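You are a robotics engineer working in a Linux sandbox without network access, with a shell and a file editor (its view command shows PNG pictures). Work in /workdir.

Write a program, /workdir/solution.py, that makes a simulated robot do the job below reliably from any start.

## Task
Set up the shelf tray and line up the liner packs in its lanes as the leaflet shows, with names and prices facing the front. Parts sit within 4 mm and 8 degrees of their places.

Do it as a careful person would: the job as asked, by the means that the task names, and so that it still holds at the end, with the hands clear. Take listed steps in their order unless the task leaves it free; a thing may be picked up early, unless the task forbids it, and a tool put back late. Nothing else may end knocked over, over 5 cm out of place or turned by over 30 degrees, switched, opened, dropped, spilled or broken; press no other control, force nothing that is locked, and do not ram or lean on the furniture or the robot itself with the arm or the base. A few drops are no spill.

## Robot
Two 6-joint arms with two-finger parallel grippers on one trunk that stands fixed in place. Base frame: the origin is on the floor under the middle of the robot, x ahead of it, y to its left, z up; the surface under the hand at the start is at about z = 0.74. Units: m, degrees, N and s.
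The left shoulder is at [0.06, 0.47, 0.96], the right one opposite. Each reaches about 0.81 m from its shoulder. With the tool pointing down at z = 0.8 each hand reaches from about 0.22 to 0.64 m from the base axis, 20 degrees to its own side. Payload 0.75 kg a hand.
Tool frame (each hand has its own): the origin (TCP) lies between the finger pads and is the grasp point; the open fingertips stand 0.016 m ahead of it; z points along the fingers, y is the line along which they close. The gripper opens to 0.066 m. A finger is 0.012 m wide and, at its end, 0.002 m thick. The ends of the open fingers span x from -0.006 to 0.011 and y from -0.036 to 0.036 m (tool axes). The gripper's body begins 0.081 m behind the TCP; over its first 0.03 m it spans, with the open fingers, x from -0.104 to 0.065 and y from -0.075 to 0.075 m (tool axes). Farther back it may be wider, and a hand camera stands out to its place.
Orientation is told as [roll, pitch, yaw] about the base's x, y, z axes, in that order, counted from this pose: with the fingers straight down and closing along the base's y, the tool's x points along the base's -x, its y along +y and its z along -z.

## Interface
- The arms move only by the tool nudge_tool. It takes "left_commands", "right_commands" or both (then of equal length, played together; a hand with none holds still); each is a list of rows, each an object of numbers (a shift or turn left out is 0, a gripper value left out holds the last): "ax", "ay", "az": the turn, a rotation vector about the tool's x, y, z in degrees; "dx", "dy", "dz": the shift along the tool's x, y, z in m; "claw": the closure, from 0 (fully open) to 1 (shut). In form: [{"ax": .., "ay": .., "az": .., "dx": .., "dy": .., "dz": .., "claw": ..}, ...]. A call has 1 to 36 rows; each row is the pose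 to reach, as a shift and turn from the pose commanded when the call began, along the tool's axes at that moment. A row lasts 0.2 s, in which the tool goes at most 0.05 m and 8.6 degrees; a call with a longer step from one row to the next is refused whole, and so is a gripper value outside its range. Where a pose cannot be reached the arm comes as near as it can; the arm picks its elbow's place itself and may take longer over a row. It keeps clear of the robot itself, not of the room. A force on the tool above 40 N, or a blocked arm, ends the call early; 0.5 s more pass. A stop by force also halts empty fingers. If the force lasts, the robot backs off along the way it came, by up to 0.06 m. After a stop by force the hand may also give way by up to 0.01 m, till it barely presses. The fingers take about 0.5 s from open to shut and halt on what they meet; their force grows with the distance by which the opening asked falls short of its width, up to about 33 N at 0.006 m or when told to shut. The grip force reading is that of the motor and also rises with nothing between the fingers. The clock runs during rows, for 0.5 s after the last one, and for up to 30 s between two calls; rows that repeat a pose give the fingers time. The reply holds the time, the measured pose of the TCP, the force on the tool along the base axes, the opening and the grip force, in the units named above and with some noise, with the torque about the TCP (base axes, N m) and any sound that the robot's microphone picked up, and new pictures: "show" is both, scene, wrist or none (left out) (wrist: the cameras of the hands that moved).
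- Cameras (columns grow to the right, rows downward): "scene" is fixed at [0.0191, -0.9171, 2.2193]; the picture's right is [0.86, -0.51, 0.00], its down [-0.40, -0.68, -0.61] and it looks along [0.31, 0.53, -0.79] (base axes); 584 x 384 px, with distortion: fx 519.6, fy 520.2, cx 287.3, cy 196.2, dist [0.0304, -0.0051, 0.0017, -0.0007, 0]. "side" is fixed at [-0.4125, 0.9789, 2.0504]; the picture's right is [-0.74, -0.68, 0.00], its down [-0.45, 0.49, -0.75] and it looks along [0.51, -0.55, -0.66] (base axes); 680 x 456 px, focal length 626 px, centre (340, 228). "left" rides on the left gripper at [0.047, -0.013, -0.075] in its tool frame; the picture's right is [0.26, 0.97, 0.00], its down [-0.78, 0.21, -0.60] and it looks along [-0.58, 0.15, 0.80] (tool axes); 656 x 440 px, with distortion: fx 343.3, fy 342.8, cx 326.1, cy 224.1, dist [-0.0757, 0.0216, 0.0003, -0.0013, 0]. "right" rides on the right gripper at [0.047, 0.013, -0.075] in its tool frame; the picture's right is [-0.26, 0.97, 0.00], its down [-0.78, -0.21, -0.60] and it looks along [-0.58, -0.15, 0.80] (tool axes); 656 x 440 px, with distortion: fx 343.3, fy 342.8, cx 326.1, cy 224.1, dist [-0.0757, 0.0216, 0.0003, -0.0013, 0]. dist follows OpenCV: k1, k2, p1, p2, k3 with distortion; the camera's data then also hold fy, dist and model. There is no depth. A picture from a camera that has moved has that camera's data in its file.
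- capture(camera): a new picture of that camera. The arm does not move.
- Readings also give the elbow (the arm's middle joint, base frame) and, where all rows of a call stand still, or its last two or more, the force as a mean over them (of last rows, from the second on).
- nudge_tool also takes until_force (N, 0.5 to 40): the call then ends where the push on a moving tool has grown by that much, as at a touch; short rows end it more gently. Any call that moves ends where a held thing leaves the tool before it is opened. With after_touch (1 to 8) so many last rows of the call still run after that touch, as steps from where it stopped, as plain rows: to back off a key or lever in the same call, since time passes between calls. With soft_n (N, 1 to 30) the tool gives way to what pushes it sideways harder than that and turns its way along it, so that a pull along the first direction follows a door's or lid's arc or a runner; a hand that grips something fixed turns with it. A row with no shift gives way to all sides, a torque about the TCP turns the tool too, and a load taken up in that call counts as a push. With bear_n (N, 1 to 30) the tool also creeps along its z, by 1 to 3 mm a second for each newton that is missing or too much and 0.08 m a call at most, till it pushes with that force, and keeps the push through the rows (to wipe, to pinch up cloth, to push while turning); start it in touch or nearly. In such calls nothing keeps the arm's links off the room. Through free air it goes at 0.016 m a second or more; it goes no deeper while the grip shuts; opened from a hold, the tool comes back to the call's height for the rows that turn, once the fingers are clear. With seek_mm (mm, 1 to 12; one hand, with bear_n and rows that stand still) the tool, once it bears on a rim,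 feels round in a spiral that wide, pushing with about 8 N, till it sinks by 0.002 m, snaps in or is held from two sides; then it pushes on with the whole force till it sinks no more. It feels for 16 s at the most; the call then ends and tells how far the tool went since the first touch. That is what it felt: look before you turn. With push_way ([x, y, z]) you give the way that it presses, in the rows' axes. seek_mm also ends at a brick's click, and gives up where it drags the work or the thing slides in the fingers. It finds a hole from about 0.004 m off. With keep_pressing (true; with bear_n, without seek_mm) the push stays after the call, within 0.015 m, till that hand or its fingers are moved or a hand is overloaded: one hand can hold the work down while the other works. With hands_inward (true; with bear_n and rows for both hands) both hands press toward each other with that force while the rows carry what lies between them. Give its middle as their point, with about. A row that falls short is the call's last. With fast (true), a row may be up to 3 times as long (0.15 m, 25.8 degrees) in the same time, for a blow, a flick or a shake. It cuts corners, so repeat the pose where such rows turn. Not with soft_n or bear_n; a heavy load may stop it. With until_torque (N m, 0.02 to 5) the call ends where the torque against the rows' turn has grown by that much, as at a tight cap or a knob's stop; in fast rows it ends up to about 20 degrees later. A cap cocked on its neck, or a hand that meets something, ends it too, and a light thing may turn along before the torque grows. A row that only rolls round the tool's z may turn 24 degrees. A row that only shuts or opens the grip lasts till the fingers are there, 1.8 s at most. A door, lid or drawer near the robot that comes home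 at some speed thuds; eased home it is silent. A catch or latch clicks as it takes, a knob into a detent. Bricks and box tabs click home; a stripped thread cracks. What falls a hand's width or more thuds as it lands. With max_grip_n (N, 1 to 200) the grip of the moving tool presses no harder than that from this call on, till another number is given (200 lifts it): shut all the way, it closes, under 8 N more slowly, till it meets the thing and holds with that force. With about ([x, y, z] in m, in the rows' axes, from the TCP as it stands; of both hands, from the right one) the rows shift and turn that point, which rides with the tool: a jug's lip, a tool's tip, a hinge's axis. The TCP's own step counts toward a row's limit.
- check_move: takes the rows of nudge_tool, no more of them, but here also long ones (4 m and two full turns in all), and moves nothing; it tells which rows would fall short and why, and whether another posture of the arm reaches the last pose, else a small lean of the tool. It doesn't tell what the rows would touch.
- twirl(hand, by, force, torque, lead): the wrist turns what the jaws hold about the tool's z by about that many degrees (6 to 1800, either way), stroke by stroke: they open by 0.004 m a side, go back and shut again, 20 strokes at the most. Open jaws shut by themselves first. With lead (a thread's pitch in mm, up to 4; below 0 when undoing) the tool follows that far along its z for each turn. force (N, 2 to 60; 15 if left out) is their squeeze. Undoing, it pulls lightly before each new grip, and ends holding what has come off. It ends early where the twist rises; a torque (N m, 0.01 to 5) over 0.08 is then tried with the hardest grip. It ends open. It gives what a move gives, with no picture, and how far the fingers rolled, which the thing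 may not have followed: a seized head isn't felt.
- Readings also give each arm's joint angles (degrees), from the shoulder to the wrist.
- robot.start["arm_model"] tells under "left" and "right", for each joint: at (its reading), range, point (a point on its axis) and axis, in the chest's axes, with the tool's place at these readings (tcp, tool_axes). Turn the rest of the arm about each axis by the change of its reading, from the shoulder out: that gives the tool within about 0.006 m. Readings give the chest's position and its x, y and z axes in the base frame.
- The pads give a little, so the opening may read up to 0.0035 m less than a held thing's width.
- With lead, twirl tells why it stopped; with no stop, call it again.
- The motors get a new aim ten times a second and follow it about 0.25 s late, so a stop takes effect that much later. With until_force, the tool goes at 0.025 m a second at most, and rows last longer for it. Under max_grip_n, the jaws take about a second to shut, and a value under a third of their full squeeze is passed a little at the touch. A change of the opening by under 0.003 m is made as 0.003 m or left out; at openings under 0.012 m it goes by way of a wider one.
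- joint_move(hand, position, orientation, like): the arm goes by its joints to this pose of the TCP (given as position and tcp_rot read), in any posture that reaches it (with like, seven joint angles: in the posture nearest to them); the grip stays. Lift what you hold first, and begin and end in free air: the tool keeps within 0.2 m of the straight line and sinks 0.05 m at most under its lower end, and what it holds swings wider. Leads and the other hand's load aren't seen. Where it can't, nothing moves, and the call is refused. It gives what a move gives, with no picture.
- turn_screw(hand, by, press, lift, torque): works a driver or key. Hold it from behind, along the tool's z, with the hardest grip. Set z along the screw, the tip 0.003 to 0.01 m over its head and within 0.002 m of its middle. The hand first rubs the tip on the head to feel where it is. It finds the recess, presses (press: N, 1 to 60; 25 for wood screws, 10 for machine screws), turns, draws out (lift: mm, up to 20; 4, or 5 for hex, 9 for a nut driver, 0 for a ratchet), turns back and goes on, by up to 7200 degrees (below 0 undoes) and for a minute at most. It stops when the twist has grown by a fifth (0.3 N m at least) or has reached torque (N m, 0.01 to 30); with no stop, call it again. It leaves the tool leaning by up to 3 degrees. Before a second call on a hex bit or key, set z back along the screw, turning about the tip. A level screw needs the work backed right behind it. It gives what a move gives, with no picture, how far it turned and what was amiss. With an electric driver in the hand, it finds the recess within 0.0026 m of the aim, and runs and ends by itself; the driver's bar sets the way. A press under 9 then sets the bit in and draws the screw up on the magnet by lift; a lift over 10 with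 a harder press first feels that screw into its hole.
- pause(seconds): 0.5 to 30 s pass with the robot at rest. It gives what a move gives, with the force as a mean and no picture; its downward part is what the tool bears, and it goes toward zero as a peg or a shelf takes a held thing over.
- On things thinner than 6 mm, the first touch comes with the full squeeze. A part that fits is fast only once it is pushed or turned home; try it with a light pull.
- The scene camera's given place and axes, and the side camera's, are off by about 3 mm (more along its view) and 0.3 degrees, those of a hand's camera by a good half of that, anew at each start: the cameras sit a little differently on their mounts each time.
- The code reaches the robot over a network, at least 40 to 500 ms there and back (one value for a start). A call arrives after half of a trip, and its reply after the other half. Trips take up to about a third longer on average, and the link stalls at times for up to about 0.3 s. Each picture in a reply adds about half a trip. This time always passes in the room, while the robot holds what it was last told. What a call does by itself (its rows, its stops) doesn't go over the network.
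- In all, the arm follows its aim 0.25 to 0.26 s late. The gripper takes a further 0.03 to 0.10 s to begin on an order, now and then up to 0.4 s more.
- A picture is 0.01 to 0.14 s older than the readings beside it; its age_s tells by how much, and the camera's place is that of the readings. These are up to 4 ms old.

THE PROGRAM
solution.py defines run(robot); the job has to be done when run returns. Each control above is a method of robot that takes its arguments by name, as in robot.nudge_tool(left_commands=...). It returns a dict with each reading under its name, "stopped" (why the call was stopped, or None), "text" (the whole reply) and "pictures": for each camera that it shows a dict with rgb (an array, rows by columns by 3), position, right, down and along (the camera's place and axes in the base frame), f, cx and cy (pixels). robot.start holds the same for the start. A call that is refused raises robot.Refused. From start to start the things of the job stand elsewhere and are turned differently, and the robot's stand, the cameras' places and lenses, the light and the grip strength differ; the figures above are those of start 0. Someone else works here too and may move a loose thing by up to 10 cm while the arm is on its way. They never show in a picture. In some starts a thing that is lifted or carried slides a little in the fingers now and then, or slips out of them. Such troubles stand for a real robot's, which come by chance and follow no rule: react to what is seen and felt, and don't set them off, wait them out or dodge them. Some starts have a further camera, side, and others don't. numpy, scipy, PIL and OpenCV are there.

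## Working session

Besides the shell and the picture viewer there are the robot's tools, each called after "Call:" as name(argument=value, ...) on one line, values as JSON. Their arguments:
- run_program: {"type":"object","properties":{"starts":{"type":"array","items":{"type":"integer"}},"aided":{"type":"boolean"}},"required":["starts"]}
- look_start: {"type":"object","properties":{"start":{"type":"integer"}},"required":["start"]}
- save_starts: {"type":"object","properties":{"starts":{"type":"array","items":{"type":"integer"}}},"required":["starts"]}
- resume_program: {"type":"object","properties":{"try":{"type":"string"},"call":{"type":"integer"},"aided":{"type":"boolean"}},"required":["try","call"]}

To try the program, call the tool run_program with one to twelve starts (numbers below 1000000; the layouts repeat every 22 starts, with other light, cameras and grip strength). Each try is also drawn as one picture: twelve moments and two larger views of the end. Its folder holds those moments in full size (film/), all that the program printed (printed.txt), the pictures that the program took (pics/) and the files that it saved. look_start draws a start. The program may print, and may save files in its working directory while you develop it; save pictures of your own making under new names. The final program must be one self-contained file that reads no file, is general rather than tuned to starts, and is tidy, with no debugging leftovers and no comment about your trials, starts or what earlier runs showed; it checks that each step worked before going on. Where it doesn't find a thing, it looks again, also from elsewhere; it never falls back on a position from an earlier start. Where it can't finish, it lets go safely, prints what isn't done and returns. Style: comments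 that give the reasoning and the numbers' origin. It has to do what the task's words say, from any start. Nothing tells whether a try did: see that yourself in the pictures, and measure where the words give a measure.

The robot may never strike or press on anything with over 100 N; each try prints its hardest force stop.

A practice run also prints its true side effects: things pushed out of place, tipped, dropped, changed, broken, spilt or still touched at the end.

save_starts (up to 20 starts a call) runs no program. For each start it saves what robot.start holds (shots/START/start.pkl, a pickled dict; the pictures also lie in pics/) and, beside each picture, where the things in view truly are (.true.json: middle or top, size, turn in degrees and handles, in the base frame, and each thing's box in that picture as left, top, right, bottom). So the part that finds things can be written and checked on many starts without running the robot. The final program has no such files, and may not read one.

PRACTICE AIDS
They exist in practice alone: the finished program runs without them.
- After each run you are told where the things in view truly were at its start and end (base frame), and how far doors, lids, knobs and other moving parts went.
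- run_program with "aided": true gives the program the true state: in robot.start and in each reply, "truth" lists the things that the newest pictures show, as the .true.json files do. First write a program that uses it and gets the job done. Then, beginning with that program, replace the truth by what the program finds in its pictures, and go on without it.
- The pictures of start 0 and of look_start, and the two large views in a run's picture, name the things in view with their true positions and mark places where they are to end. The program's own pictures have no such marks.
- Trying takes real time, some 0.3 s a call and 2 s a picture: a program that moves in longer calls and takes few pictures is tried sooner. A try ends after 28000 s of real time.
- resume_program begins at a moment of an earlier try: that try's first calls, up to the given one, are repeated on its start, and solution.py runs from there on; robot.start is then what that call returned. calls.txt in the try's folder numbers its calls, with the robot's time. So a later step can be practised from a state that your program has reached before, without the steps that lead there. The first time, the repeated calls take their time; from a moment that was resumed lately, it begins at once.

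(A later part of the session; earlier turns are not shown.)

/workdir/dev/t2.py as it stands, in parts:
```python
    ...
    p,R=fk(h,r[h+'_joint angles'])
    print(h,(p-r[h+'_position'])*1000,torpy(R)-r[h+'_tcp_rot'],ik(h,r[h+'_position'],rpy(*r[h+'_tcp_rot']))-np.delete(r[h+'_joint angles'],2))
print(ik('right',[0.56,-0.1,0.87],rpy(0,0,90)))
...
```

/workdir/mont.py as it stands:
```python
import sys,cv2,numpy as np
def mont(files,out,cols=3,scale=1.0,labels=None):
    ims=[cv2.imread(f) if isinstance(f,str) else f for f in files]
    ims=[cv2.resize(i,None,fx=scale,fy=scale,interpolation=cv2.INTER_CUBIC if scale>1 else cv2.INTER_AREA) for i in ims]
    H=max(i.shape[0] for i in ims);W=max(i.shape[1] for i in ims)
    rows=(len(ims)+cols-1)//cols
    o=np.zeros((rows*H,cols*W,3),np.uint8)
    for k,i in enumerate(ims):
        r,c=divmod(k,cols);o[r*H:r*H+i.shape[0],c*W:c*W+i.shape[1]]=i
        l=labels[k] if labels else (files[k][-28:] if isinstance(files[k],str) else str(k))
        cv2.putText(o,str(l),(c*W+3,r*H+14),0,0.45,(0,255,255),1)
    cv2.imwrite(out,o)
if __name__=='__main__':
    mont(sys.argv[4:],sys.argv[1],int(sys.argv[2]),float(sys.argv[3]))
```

View /workdir/v/m.png

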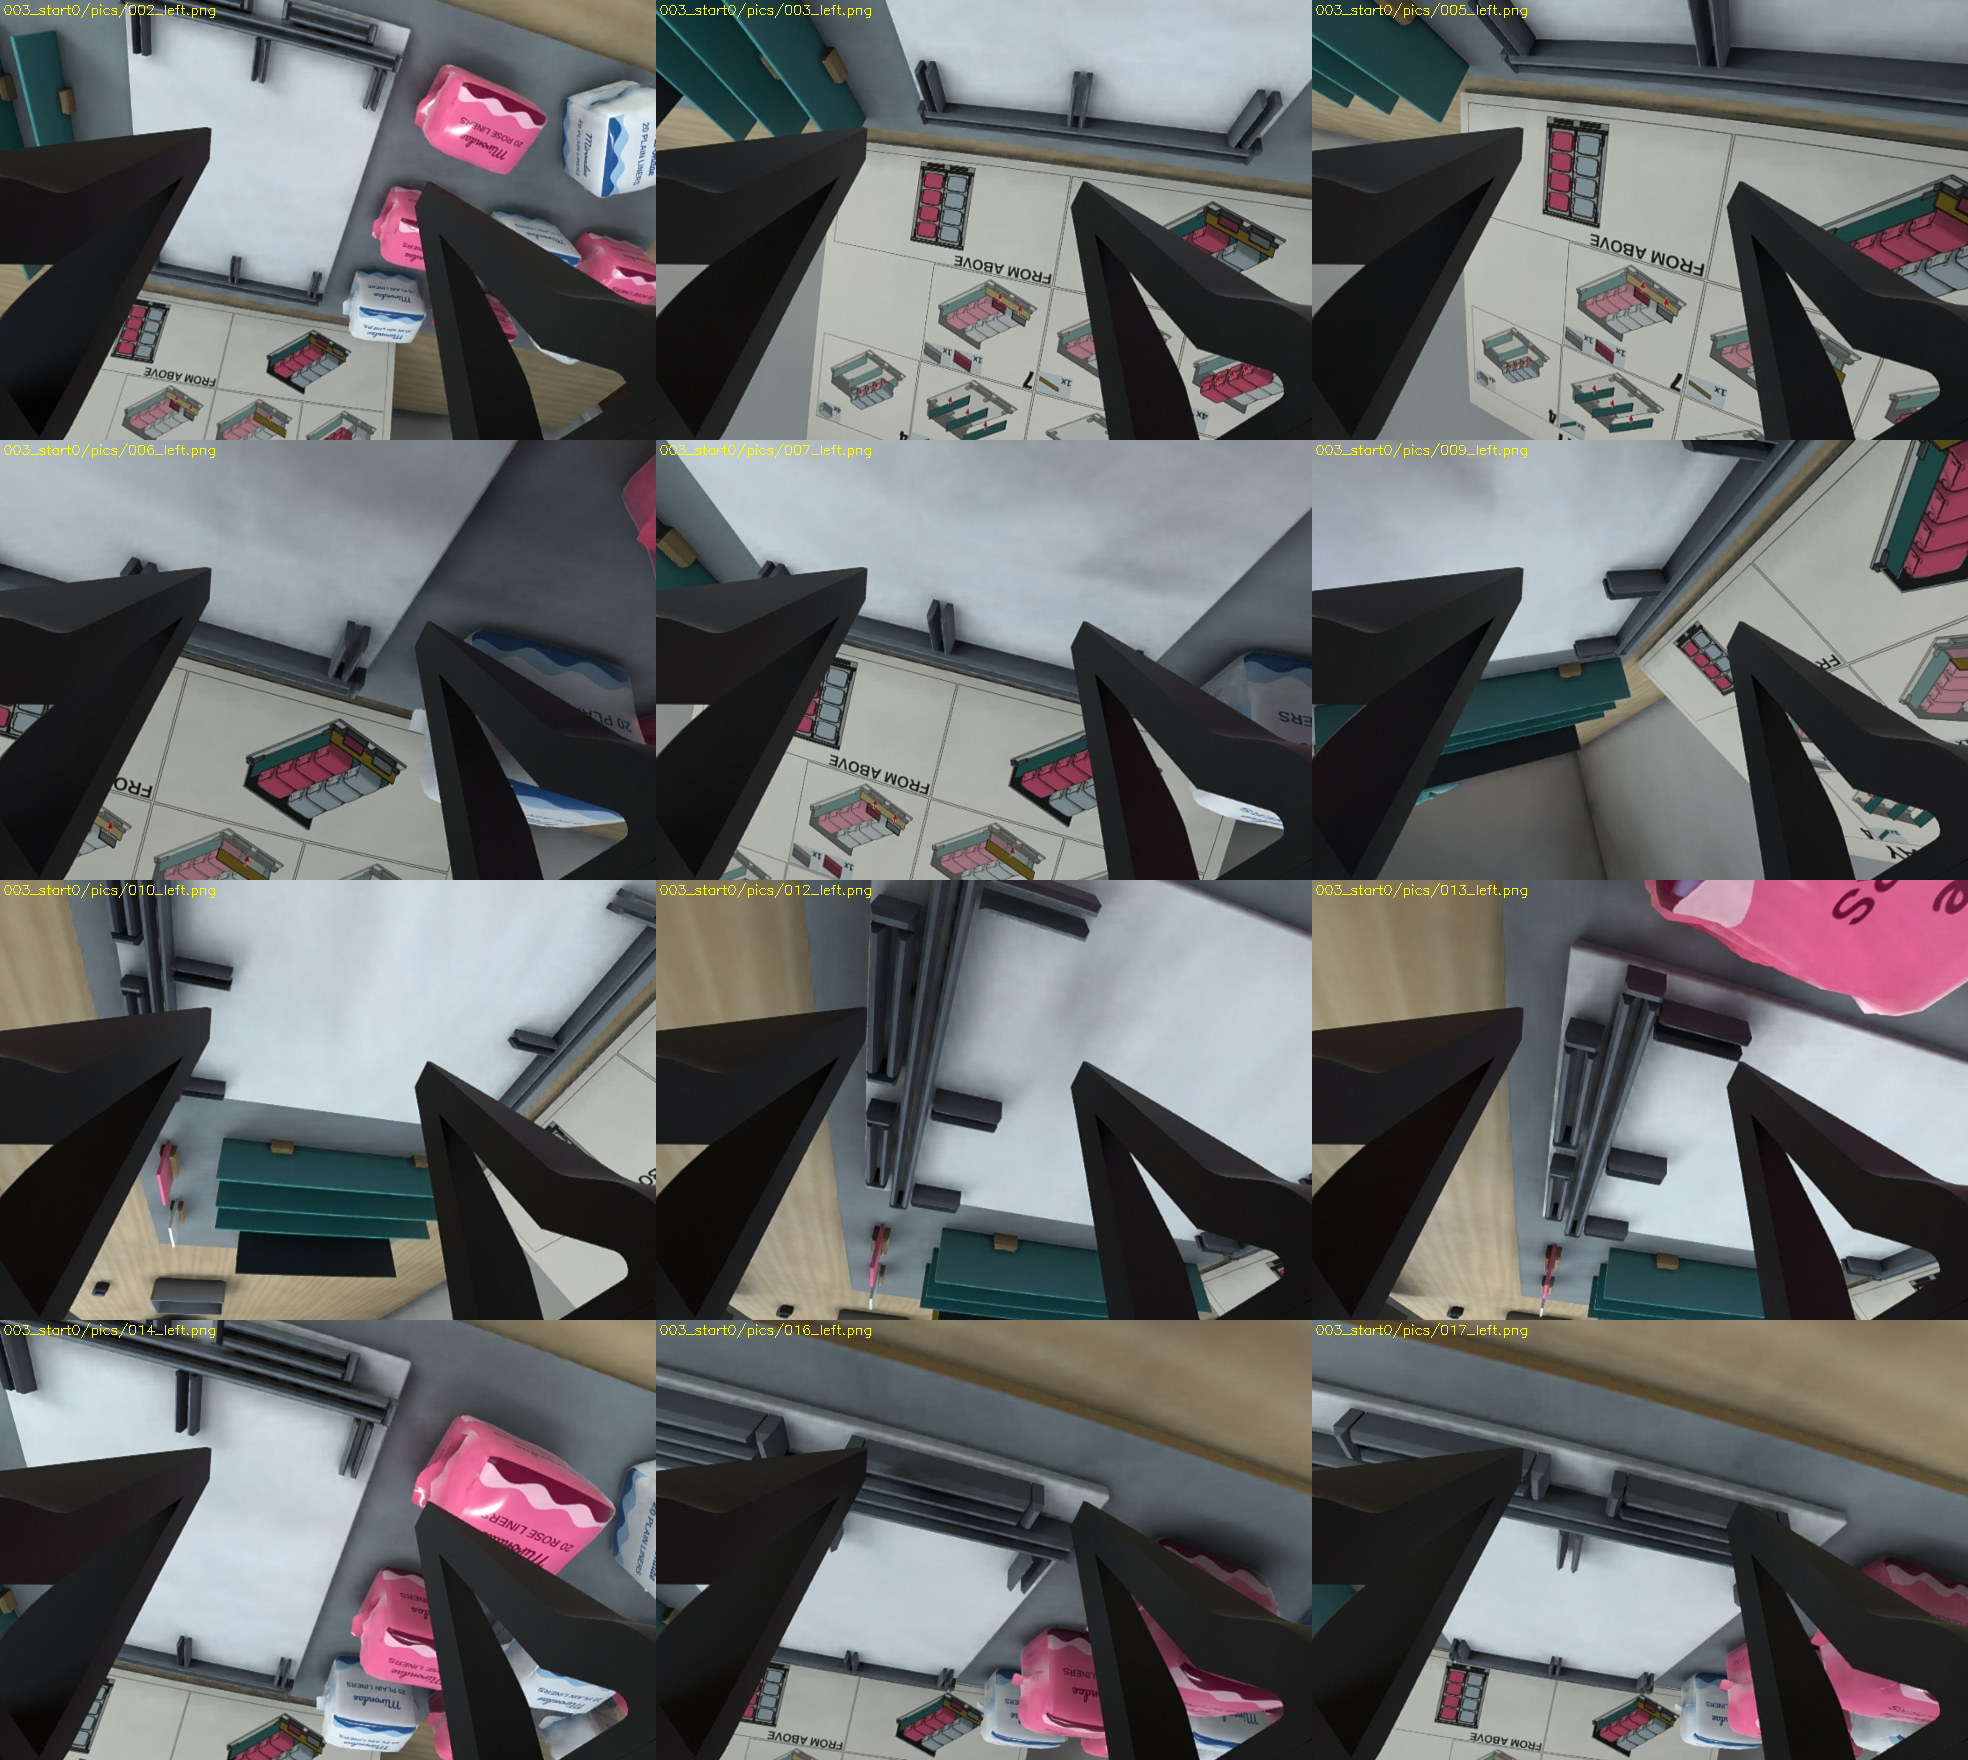

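View /workdir/v/m2.png

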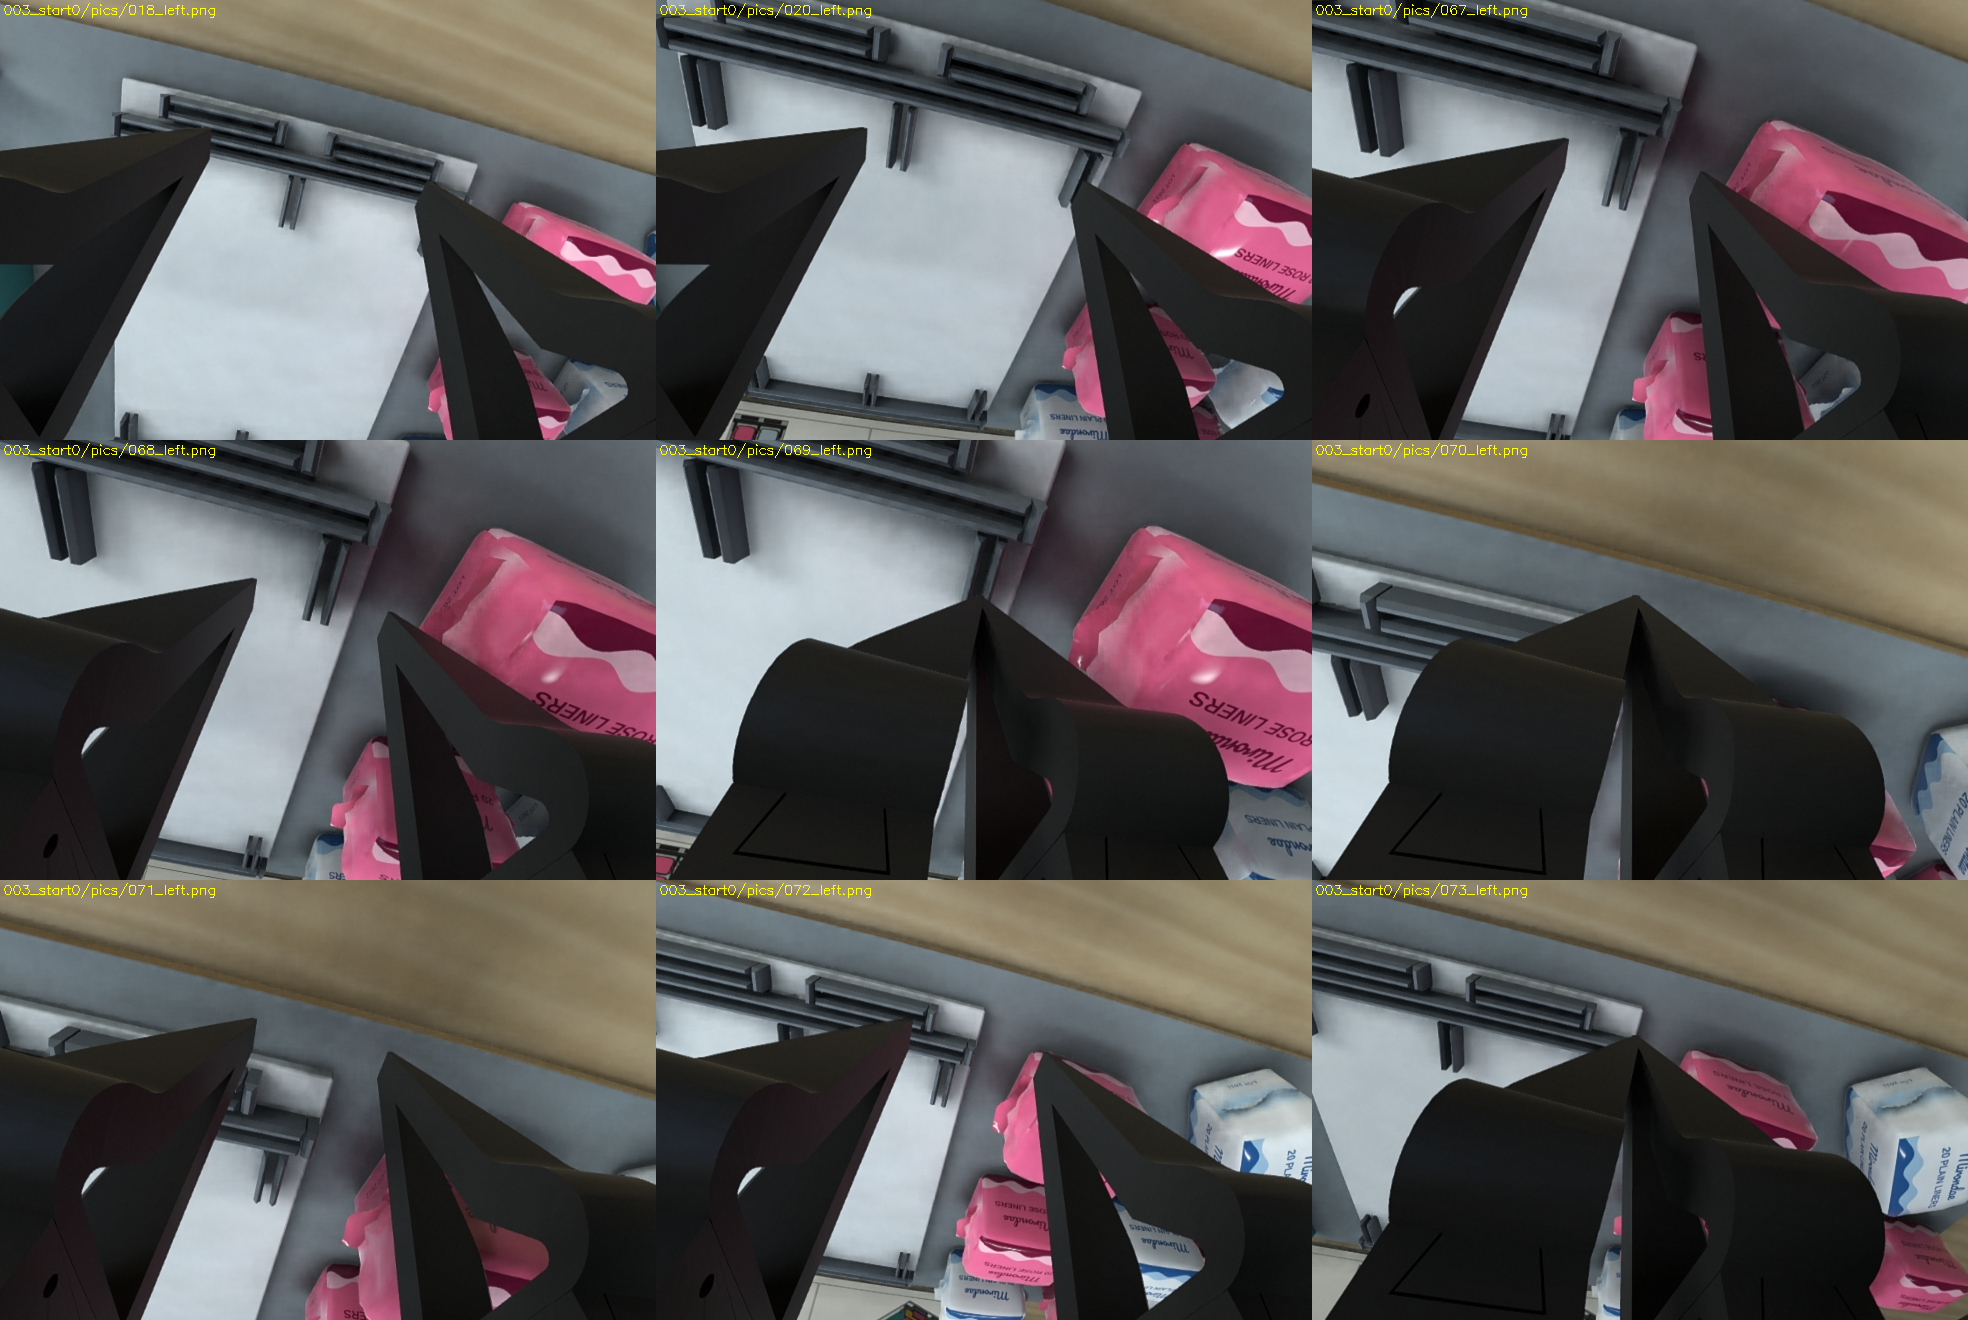

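```bash
cd /workdir; cat > crop.py <<'E'
import sys,cv2,numpy as np
def crop(f,x0,y0,x1,y1,s,g=0.55,grid=True):
    i=cv2.imread(f) if isinstance(f,str) else f
    i=(255*(i[y0:y1,x0:x1]/255.)**g).astype('uint8')
    i=cv2.resize(i,None,fx=s,fy=s,interpolation=cv2.INTER_CUBIC)
    if grid:
        for x in range((x0+9)//10*10,x1,10):
            X=int((x-x0+.5)*s); cv2.line(i,(X,0),(X,6),(0,255,255)); 
            if x%20==0: cv2.putText(i,str(x),(X-12,30),0,0.4,(0,255,255))
        for y in range((y0+9)//10*10,y1,10):
            Y=int((y-y0+.5)*s); cv2.line(i,(0,Y),(6,Y),(0,255,255)); cv2.putText(i,str(y),(8,Y+4),0,0.4,(0,255,255))
    return i
E
python3 -c "
from crop import *
from mont import mont
P='runs/003_start0/pics/'
mont([crop(P+'007_left.png',235,145,335,225,9),crop(P+'006_left.png',300,175,400,265,9),crop(P+'016_left.png',40,70,150,150,8),crop(P+'013_left.png',290,75,440,195,6)],'v/m.png',2)"
```

```text
(no output)
```

View /workdir/v/m.png

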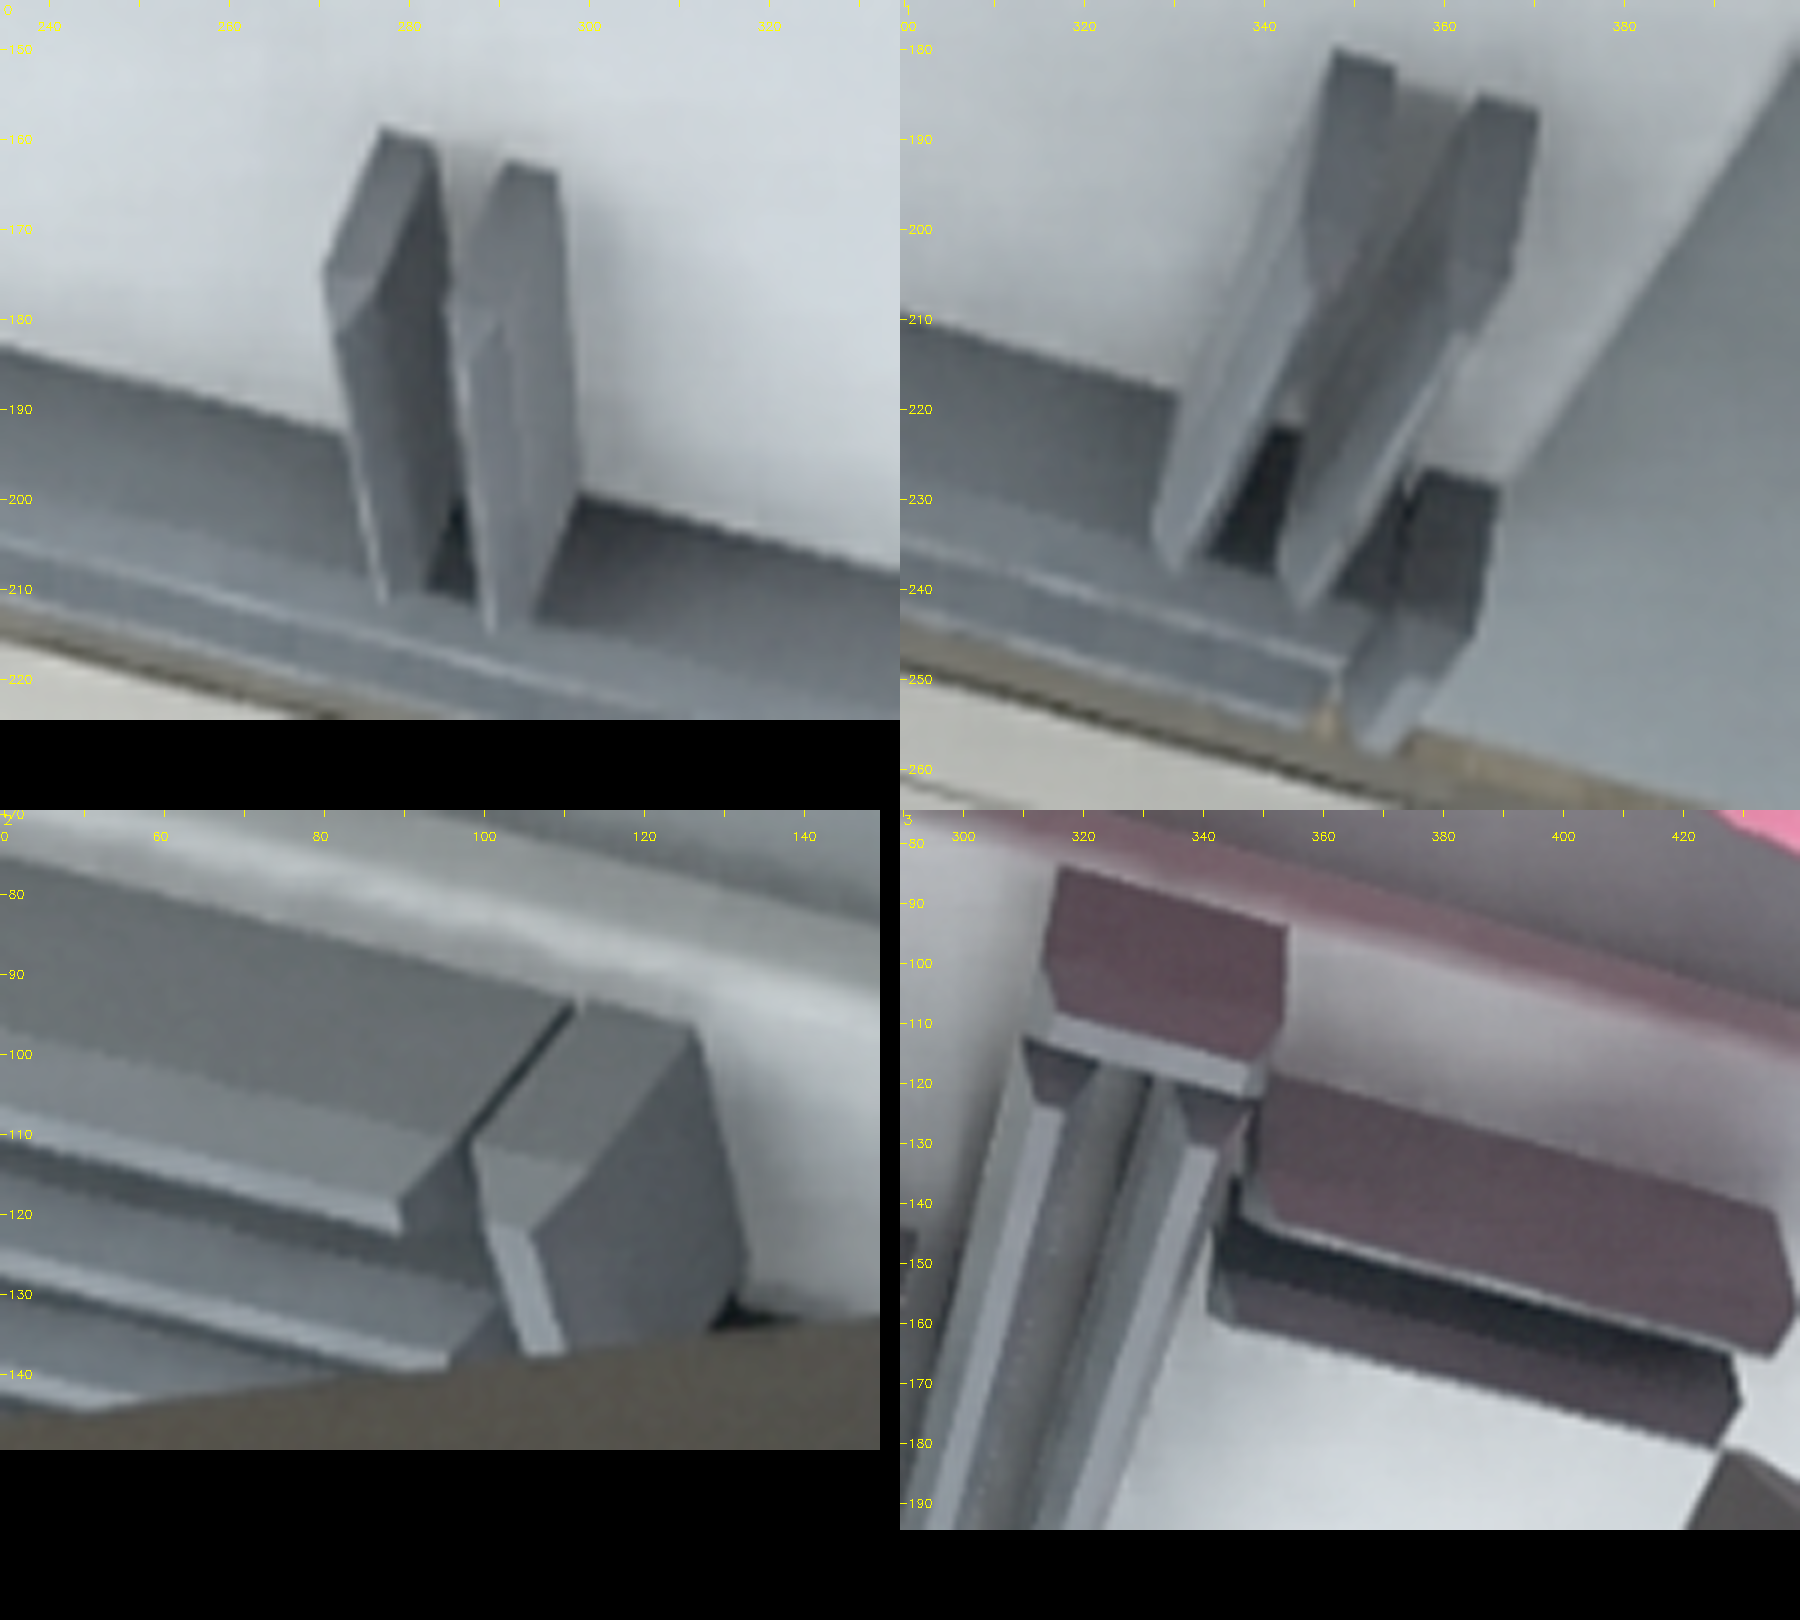

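```bash
cd /workdir; cat > dev/ef.py <<'E'
import numpy as np, cv2
from scipy.spatial.transform import Rotation as Rot
def se3(R=np.eye(3),t=(0,0,0)):
    T=np.eye(4);T[:3,:3]=R;T[:3,3]=t;return T
def inv(T): return se3(T[:3,:3].T,-T[:3,:3].T@T[:3,3])
def act(T,P): return np.asarray(P)@T[:3,:3].T+T[:3,3]
def twist(x): return se3(Rot.from_rotvec(x[3:]).as_matrix(),x[:3])
COL=dict(white=(185,195,205),rail=(68,75,85),mat=(105,115,130),table=(150,132,100),teal=(25,100,105),black=(30,33,42),yellow=(165,135,20),
         pink=(200,75,120),card=(190,195,200),block=(125,100,65),rim=(105,85,55),pack=(190,200,210),leaf=(160,160,150))
NAMES=list(COL); LOGC=np.log(np.array([COL[n] for n in NAMES],float)+10)
class Shape:
    """convex solids: (lo,hi,colour,chamfer,chamfer height)"""
    def __init__(s,solids):
        N=[];D=[];E=[];s.col=[]
        for k,(lo,hi,col,c,hc) in enumerate(solids):
            lo=np.array(lo,float);hi=np.array(hi,float)
            side=np.array([[0,-1,0],[1,0,0],[0,1,0],[-1,0,0.]])
            ring=np.array([[lo[0],lo[1]],[hi[0],lo[1]],[hi[0],hi[1]],[lo[0],hi[1]]])
            cc=np.broadcast_to(c,2)
            top=ring-np.array([[-1,-1],[1,-1],[1,1],[-1,1]])*cc
            V=[np.c_[ring,[lo[2]]*4],np.c_[ring,[hi[2]-hc]*4],np.c_[top,[hi[2]]*4]]
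            sl=side*max(hc,1e-9)+np.c_[np.zeros((4,2)),[cc[1],cc[0]]*2]; sl/=np.linalg.norm(sl,axis=1)[:,None]
            n=np.r_[side,sl,[[0,0,1],[0,0,-1]]]
            N.append(n);D.append((n*np.r_[V[1],V[1],V[2][:1],V[0][:1]]).sum(1));s.col.append(NAMES.index(col))
            for i in range(4):
                j=(i+1)%4
                E.append((V[0][i],V[0][j],n[i],n[9],k));E.append((V[0][j],V[1][j],n[i],n[j],k))
                E.append((V[2][i],V[2][j],n[4+i],n[8],k))
                if hc>0:
                    E.append((V[1][i],V[1][j],n[i],n[4+i],k));E.append((V[1][j],V[2][j],n[4+i],n[4+j],k))
        s.N=np.array(N);s.D=np.array(D);s.col=np.array(s.col)
        s.a,s.b,s.n1,s.n2,s.k=[np.array(x) for x in zip(*E)]
    def cast(s,o,d):
        den=np.einsum('ri,mpi->rmp',d.astype(np.float32),s.N.astype(np.float32)); num=(s.D-s.N@o).astype(np.float32)
        with np.errstate(divide='ignore',invalid='ignore'): t=num/den
        tin=np.where(den<0,t,-np.inf).max(2); tout=np.where(den>=0,t,np.inf).min(2)
        t=np.where((tin<tout)&(tin>0),tin,np.inf); k=t.argmin(1)
        return t[np.arange(len(d)),k],k
class Cam:
    def __init__(s,p):
        R=np.array([p['right'],p['down'],p['along']],float).T
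        s.T=se3(Rot.from_matrix(R).as_matrix(),p['position']); s.rgb=p['rgb']
        s.f=np.array([p['f'],p.get('fy',p['f'])]);s.c=np.array([p['cx'],p['cy']]);s.dist=np.array(p.get('dist',np.zeros(5)),float)
        s.img=cv2.GaussianBlur(s.rgb.astype(np.float32),(0,0),0.7); s.mask=np.ones(s.rgb.shape[:2],bool)
    def px(s,q):
        z=np.maximum(q[...,2],1e-3);x=q[...,0]/z;y=q[...,1]/z
        k1,k2,p1,p2,k3=s.dist;r2=x*x+y*y;rr=np.minimum(r2,2);d=1+rr*(k1+rr*(k2+rr*k3))
        return np.stack([x*d+2*p1*x*y+p2*(rr+2*x*x),y*d+p1*(rr+2*y*y)+2*p2*x*y],-1)*s.f+s.c
    def proj(s,P,T=None): return s.px(act(inv(s.T if T is None else T),P))
    def rays(s,uv):
        K=np.array([[s.f[0],0,s.c[0]],[0,s.f[1],s.c[1]],[0,0,1]])
        n=cv2.undistortPoints(np.asarray(uv,float).reshape(-1,1,2),K,s.dist).reshape(-1,2)
        return np.c_[n,np.ones(len(n))]
    def ok(s,uv,m=3):
        h,w=s.mask.shape
        i=(uv[...,0]>m)&(uv[...,0]<w-1-m)&(uv[...,1]>m)&(uv[...,1]<h-1-m)
        return i&s.mask[np.clip(uv[...,1],0,h-1).astype(int),np.clip(uv[...,0],0,w-1).astype(int)]
def castall(bodies,o,d):
    best=np.full(len(d),np.inf);bi=np.full(len(d),-1);col=np.full(len(d),-1)
    for i,(sh,T) in enumerate(bodies):
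        t,k=sh.cast(act(inv(T),o),d@T[:3,:3]); m=t<best
        best[m]=t[m];bi[m]=i;col[m]=sh.col[k[m]]
    return best,bi,col
def outline(cam,bodies,which,step=4,T=None):
    T=cam.T if T is None else T
    out=[]
    for i in which:
        sh,B=bodies[i]; M=inv(T)@B; o=inv(M)[:3,3]
        f1=((o-sh.a)*sh.n1).sum(1)>0;f2=((o-sh.a)*sh.n2).sum(1)>0
        for e in np.nonzero(f1!=f2)[0]:
            L=np.linalg.norm(sh.b[e]-sh.a[e]); n=int(L/0.0007)+2
            u=(np.arange(n)+.5)/n; q=act(M,sh.a[e]+u[:,None]*(sh.b[e]-sh.a[e])); uv=cam.px(q)
            g=(q[:,2]>0.02)&cam.ok(uv)
            if g.sum()<2: continue
            u=u[g];uv=uv[g]; c=np.r_[0,np.cumsum(np.minimum(np.linalg.norm(np.diff(uv,axis=0),axis=1),10))]
            m=int(c[-1]/step+.5)
            if m<1: continue
            j=np.searchsorted(c,(np.arange(m)+.5)/m*c[-1])
            out.append(np.c_[np.full(m,i),np.full(m,e),u[j]])
    if not out: return None
    out=np.concatenate(out); bi=out[:,0].astype(int);e=out[:,1].astype(int);u=out[:,2]
    P=np.zeros((len(u),3));Dv=P.copy();Nn=P.copy();Pl=P.copy();own=np.zeros(len(u),int)
    for i in which:
        sh,B=bodies[i];m=bi==i;ee=e[m]
        Pl[m]=sh.a[ee]+u[m,None]*(sh.b[ee]-sh.a[ee]);P[m]=act(B,Pl[m]);Dv[m]=(sh.b[ee]-sh.a[ee])@B[:3,:3].T;Nn[m]=(sh.n1[ee]+sh.n2[ee])@B[:3,:3].T;own[m]=sh.col[sh.k[ee]]
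    Dv/=np.linalg.norm(Dv,axis=1)[:,None]
    uv=cam.proj(P,T);t=cam.proj(P+Dv*1e-4,T)-uv;n=np.c_[t[:,1],-t[:,0]];n/=np.linalg.norm(n,axis=1)[:,None]+1e-12
    n*=np.sign(((cam.proj(P+Nn*1e-4,T)-uv)*n).sum(1))[:,None]
    z=act(inv(T),P)[:,2]
    r=cam.rays(np.r_[uv-0.3*n,uv+1.0*n,uv+2.5*n])@T[:3,:3].T
    d,b,c=[x.reshape(3,-1) for x in castall(bodies,T[:3,3],r)]
    good=(c[0]==own)&(b[0]==bi)&(np.abs(d[0]-z)<0.01+0.03*z)&(c[1]>=0)&(c[1]!=own)&(c[2]==c[1])&(d[1]>z-0.006)
    dc=LOGC[c[1]]-LOGC[own]
    good&=np.linalg.norm(dc,axis=1)>0.3
    return {k:v[good] for k,v in dict(b=bi,e=e,u=u,P=P,Pl=Pl,uv=uv,n=n,dc=dc,own=own,bg=c[1]).items()}
def sample(img,uv): 
    uv=uv.astype(np.float32); return cv2.remap(img,uv[...,0],uv[...,1],cv2.INTER_LINEAR,borderMode=cv2.BORDER_REPLICATE)
def measure(cam,S,uv,rng):
    s=np.arange(-rng-1,rng+1.01,0.5)
    pts=uv[:,None]+s[None,:,None]*S['n'][:,None]
    v=sample(cam.img,pts); lg=np.log(v+10)
    dn=S['dc']/np.linalg.norm(S['dc'],axis=1)[:,None]
    g=((lg[:,4:]-lg[:,:-4])*dn[:,None]).sum(2)
    gl=((v[:,4:]-v[:,:-4])*dn[:,None]).sum(2)
    s=s[2:-2]; g=g*cam.ok(pts[:,2:-2],1)
    w=g*np.exp(-0.5*(s/rng)**2)
    j=w.argmax(1); r=np.arange(len(j))
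    for _ in range(2):
        j=np.clip(j,1,len(s)-2); j=j+np.argmax(np.c_[gl[r,j-1],gl[r,j],gl[r,j+1]],1)-1
    edge=(j<1)|(j>len(s)-2); j=np.clip(j,1,len(s)-2)
    a,b,c=gl[r,j-1],gl[r,j],gl[r,j+1]
    off=s[j]+0.5*np.clip(0.5*(a-c)/np.minimum(a-2*b+c,-1e-6),-1,1)
    q=np.clip(g[r,j]/(0.3*np.linalg.norm(S['dc'],axis=1)),0,1)*(~edge)*(g[r,j]>0.06)
    return uv+off[:,None]*S['n'],q
def shift_search(cam,S,rng,rolls,st=2):
    lg=cv2.GaussianBlur(np.log(cam.img+10),(0,0),1.3)
    G=np.concatenate([cv2.Sobel(lg,-1,1,0),cv2.Sobel(lg,-1,0,1)],2)/8*cam.mask[...,None]
    pad=rng+80; G=np.pad(G,((pad,pad),(pad,pad),(0,0)))
    k=np.linspace(0,len(S['uv'])-1,min(400,len(S['uv']))).astype(int)
    dn=S['dc'][k]/(S['dc'][k]**2).sum(1)[:,None]
    W=np.c_[dn*S['n'][k,:1],dn*S['n'][k,1:]].astype(np.float32)
    best=(-1e9,)
    for a in rolls:
        c,s=np.cos(np.radians(a)),np.sin(np.radians(a))
        uv=np.round((S['uv'][k]-cam.c)@np.array([[c,s],[-s,c]])+cam.c).astype(int)+pad
        acc=0
        for (u,v),w in zip(uv,W): acc=acc+np.clip(G[v-rng:v+rng+1:st,u-rng:u+rng+1:st]@w,-0.03,0.1)
        i,j=np.unravel_index(acc.argmax(),acc.shape)
        if acc[i,j]>best[0]: best=(acc[i,j],a,j*st-rng,i*st-rng)
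    _,a,du,dv=best
    return se3(Rot.from_rotvec([dv/cam.f[1],-du/cam.f[0],-np.radians(a)]).as_matrix())
def fit_cam(cam,bodies,which,sig=(0.008,0.05),rngs=(10,7,5,3,2,2),search=40):
    T0=cam.T.copy()
    if search:
        S=outline(cam,bodies,which); cam.T=cam.T@shift_search(cam,S,search,np.arange(-6,6.1,1.5))
    Wp=np.r_[[1/sig[0]]*3,[1/sig[1]]*3]
    for rng in rngs:
        S=outline(cam,bodies,which); m,q=measure(cam,S,S['uv'],rng)
        for it in range(5):
            f=lambda T:((cam.proj(S['P'],T)-m)*S['n']).sum(1)
            r=f(cam.T); J=np.array([(f(cam.T@twist(1e-5*e))-r)/1e-5 for e in np.eye(6)]).T
            w=q/(1+(r/(0.25*rng))**2)**2/(0.5*rng)**2
            D=inv(T0)@cam.T; x=np.r_[D[:3,3],Rot.from_matrix(D[:3,:3]).as_rotvec()]
            H=J.T@(J*w[:,None])+np.diag(Wp**2)
            cam.T=cam.T@twist(-np.linalg.solve(H,J.T@(w*r)+Wp**2*x))
    return S,m,q,r
def draw(cam,bodies,which,S=None,r=None,q=None,s=2,wire=True):
    im=cv2.resize((255*(cam.rgb[...,::-1]/255.)**0.7).astype('uint8'),None,fx=s,fy=s,interpolation=cv2.INTER_CUBIC)
    if S is None: S=outline(cam,bodies,which,step=3)
    if S is None: return im
    for i,p in enumerate(cam.proj(S['P'])):
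        c=(0,255,255) if r is None else ((0,255,0) if abs(r[i])<1 and q[i]>0.3 else (0,0,255))
        cv2.circle(im,tuple(np.round((p*s+(s-1)/2)*16).astype(int)),16,c,-1,cv2.LINE_AA,4)
    return im
E
cat > dev/traym.py <<'E'
from ef import *
PAR=dict(zb=4,t=4,c=1.3,hc=4,gap=4,xb=139,xf=-118,xt=-134,yd=88,ld=25,yt=44,lt=57,ll=193,xe=145.5,xs=-145.5,ye=102,zt=18,ze=18,we=12,zd=18,
   mx0=375,mx1=712,my=430,eg=0)
def tray_solids(p):
    g=lambda k:p[k]/1000
    zb,t,c,hc,gap=map(g,('zb','t','c','hc','gap'))
    S=[((g('xs'),-g('ye'),0),(g('xe'),g('ye'),zb),'white',0,0)]
    def cross(x,y,l):
        for s in(-1,1):
            xc=x+s*(gap+t)/2; S.append(((xc-t/2,y-l/2,zb),(xc+t/2,y+l/2,g('zt')),'rail',c,hc))
            yc=y+s*((l+t)/2+g('eg')); S.append(((x-g('we')/2,yc-t/2,zb),(x+g('we')/2,yc+t/2,g('ze')),'rail',c,hc))
    cross(g('xb'),0,g('ll'));cross(g('xf'),0,g('ll'));cross(g('xt'),g('yt'),g('lt'));cross(g('xt'),-g('yt'),g('lt'))
    for y in(-g('yd'),0,g('yd')):
        for s in(-1,1):
            yc=y+s*(gap+t)/2
            a=g('xf')+gap/2+t; S.append(((a,yc-t/2,zb),(a+g('ld'),yc+t/2,g('zd')),'rail',c,hc))
            a=g('xb')-gap/2-t; S.append(((a-g('ld'),yc-t/2,zb),(a,yc+t/2,g('zd')),'rail',c,hc))
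    return S
def box(c,s,col): return (np.array(c)-np.array(s)/2,np.array(c)+np.array(s)/2,col,0,0)
def world(p,y0=0.05,packs=()):
    g=lambda k:p[k]/1000
    B=[(Shape(tray_solids(p)),se3(t=(0.55,y0,0.748)))]
    B.append((Shape([((g('mx0'),-g('my'),0.7479),(g('mx1'),g('my'),0.748),'mat',0,0)]),se3(t=(0,y0,0))))
    B.append((Shape([((0.2,-2,0.7),(1.0,0.7,0.74),'table',0,0),((0.73,-0.2+y0,0.74),(0.74,0.2+y0,0.76),'leaf',0,0)]),se3()))
    S=[box((0.588,-y,0.769),(0.245,0.003,0.042),'teal') for y in(0.16,0.21,0.26)]
    S+=[box((0.588,-0.3135,0.783),(0.192,0.003,0.07),'black'),box((0.588,-0.37,0.767),(0.192,0.003,0.038),'yellow'),box((0.418,-0.2,0.766),(0.003,0.056,0.036),'pink'),box((0.418,-0.31,0.766),(0.003,0.056,0.036),'card')]
    B.append((Shape(S),se3(t=(0,y0,0))))
    for x,y,a,c in packs:
        B.append((Shape([box((0,0,0.03),(0.08,0.056,0.062),c)]),se3(Rot.from_euler('z',a,degrees=True).as_matrix(),(x,y,0.748))))
    return B
P0=[(0.434,0.328,33,'pack'),(0.553,0.32,-90,'pack'),(0.641,0.423,-109,'pack'),(0.658,0.215,-86,'pack'),(0.448,0.215,-96,'pink'),(0.553,0.215,-91,'pink'),(0.553,0.425,-92,'pink'),(0.658,0.32,-96,'pink')]
def fingermask(cam,h):
    m=np.ones(cam.mask.shape,np.uint8)
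    L=[[(0,146),(213,124),(213,162),(58,440),(0,440)],[(428,178),(412,205),(448,440),(656,440),(656,296)]]
    R=[[(0,292),(208,175),(223,204),(170,440),(0,440)],[(427,118),(427,156),(582,440),(656,440),(656,138)]]
    for p in (L if h=='left' else R): cv2.fillPoly(m,[np.array(p)],0)
    cam.mask=cv2.erode(m,np.ones((7,7)))>0
E
cat > dev/t3.py <<'E'
import sys; sys.path[:0]=['dev','.']
from traym import *
from mont import mont
import pickle,time
np.set_printoptions(precision=1,suppress=True)
L=pickle.load(open('runs/003_start0/log.pkl','rb'))
B=world(PAR,packs=P0); ims=[]
for t,r in [L[i] for i in (1,2,7,8,10,13)]:
    cam=Cam(r['pictures']['left']);fingermask(cam,'left');T0=cam.T.copy();t0=time.time()
    S,m,q,res=fit_cam(cam,B,[0,1])
    print(t,(cam.T[:3,3]-T0[:3,3])*1000,Rot.from_matrix(cam.T[:3,:3]@T0[:3,:3].T).as_rotvec(degrees=True),len(q),np.mean((abs(res)<1)&(q>.3)),time.time()-t0)
    ims.append(draw(cam,B,[0,1],S,res,q))
mont(ims,'v/m.png',2,0.75)
E
python3 dev/t3.py
```

```text
a [4.  3.6 4.6] [-1.9  1.7 -1.1] 660 0.5106060606060606 0.384279727935791
leaf [-0.7 -0.1 -3.3] [-0.4 -0.5 -0.2] 314 0.43630573248407645 0.3357870578765869
side [ 3.   3.3 -1. ] [-1.6  0.7 -0.3] 386 0.3963730569948187 0.35518574714660645
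front side [6.2 3.6 2.1] [-1.6  2.1 -0.1] 886 0.48081264108352145 0.4189155101776123
up [3.1 4.6 1.5] [-2.   1.6 -0.4] 786 0.5788804071246819 0.4094996452331543
top [-3.8  1.3  4.6] [-1.9  1.5 -0.7] 811 0.40443896424167697 0.3613100051879883
```

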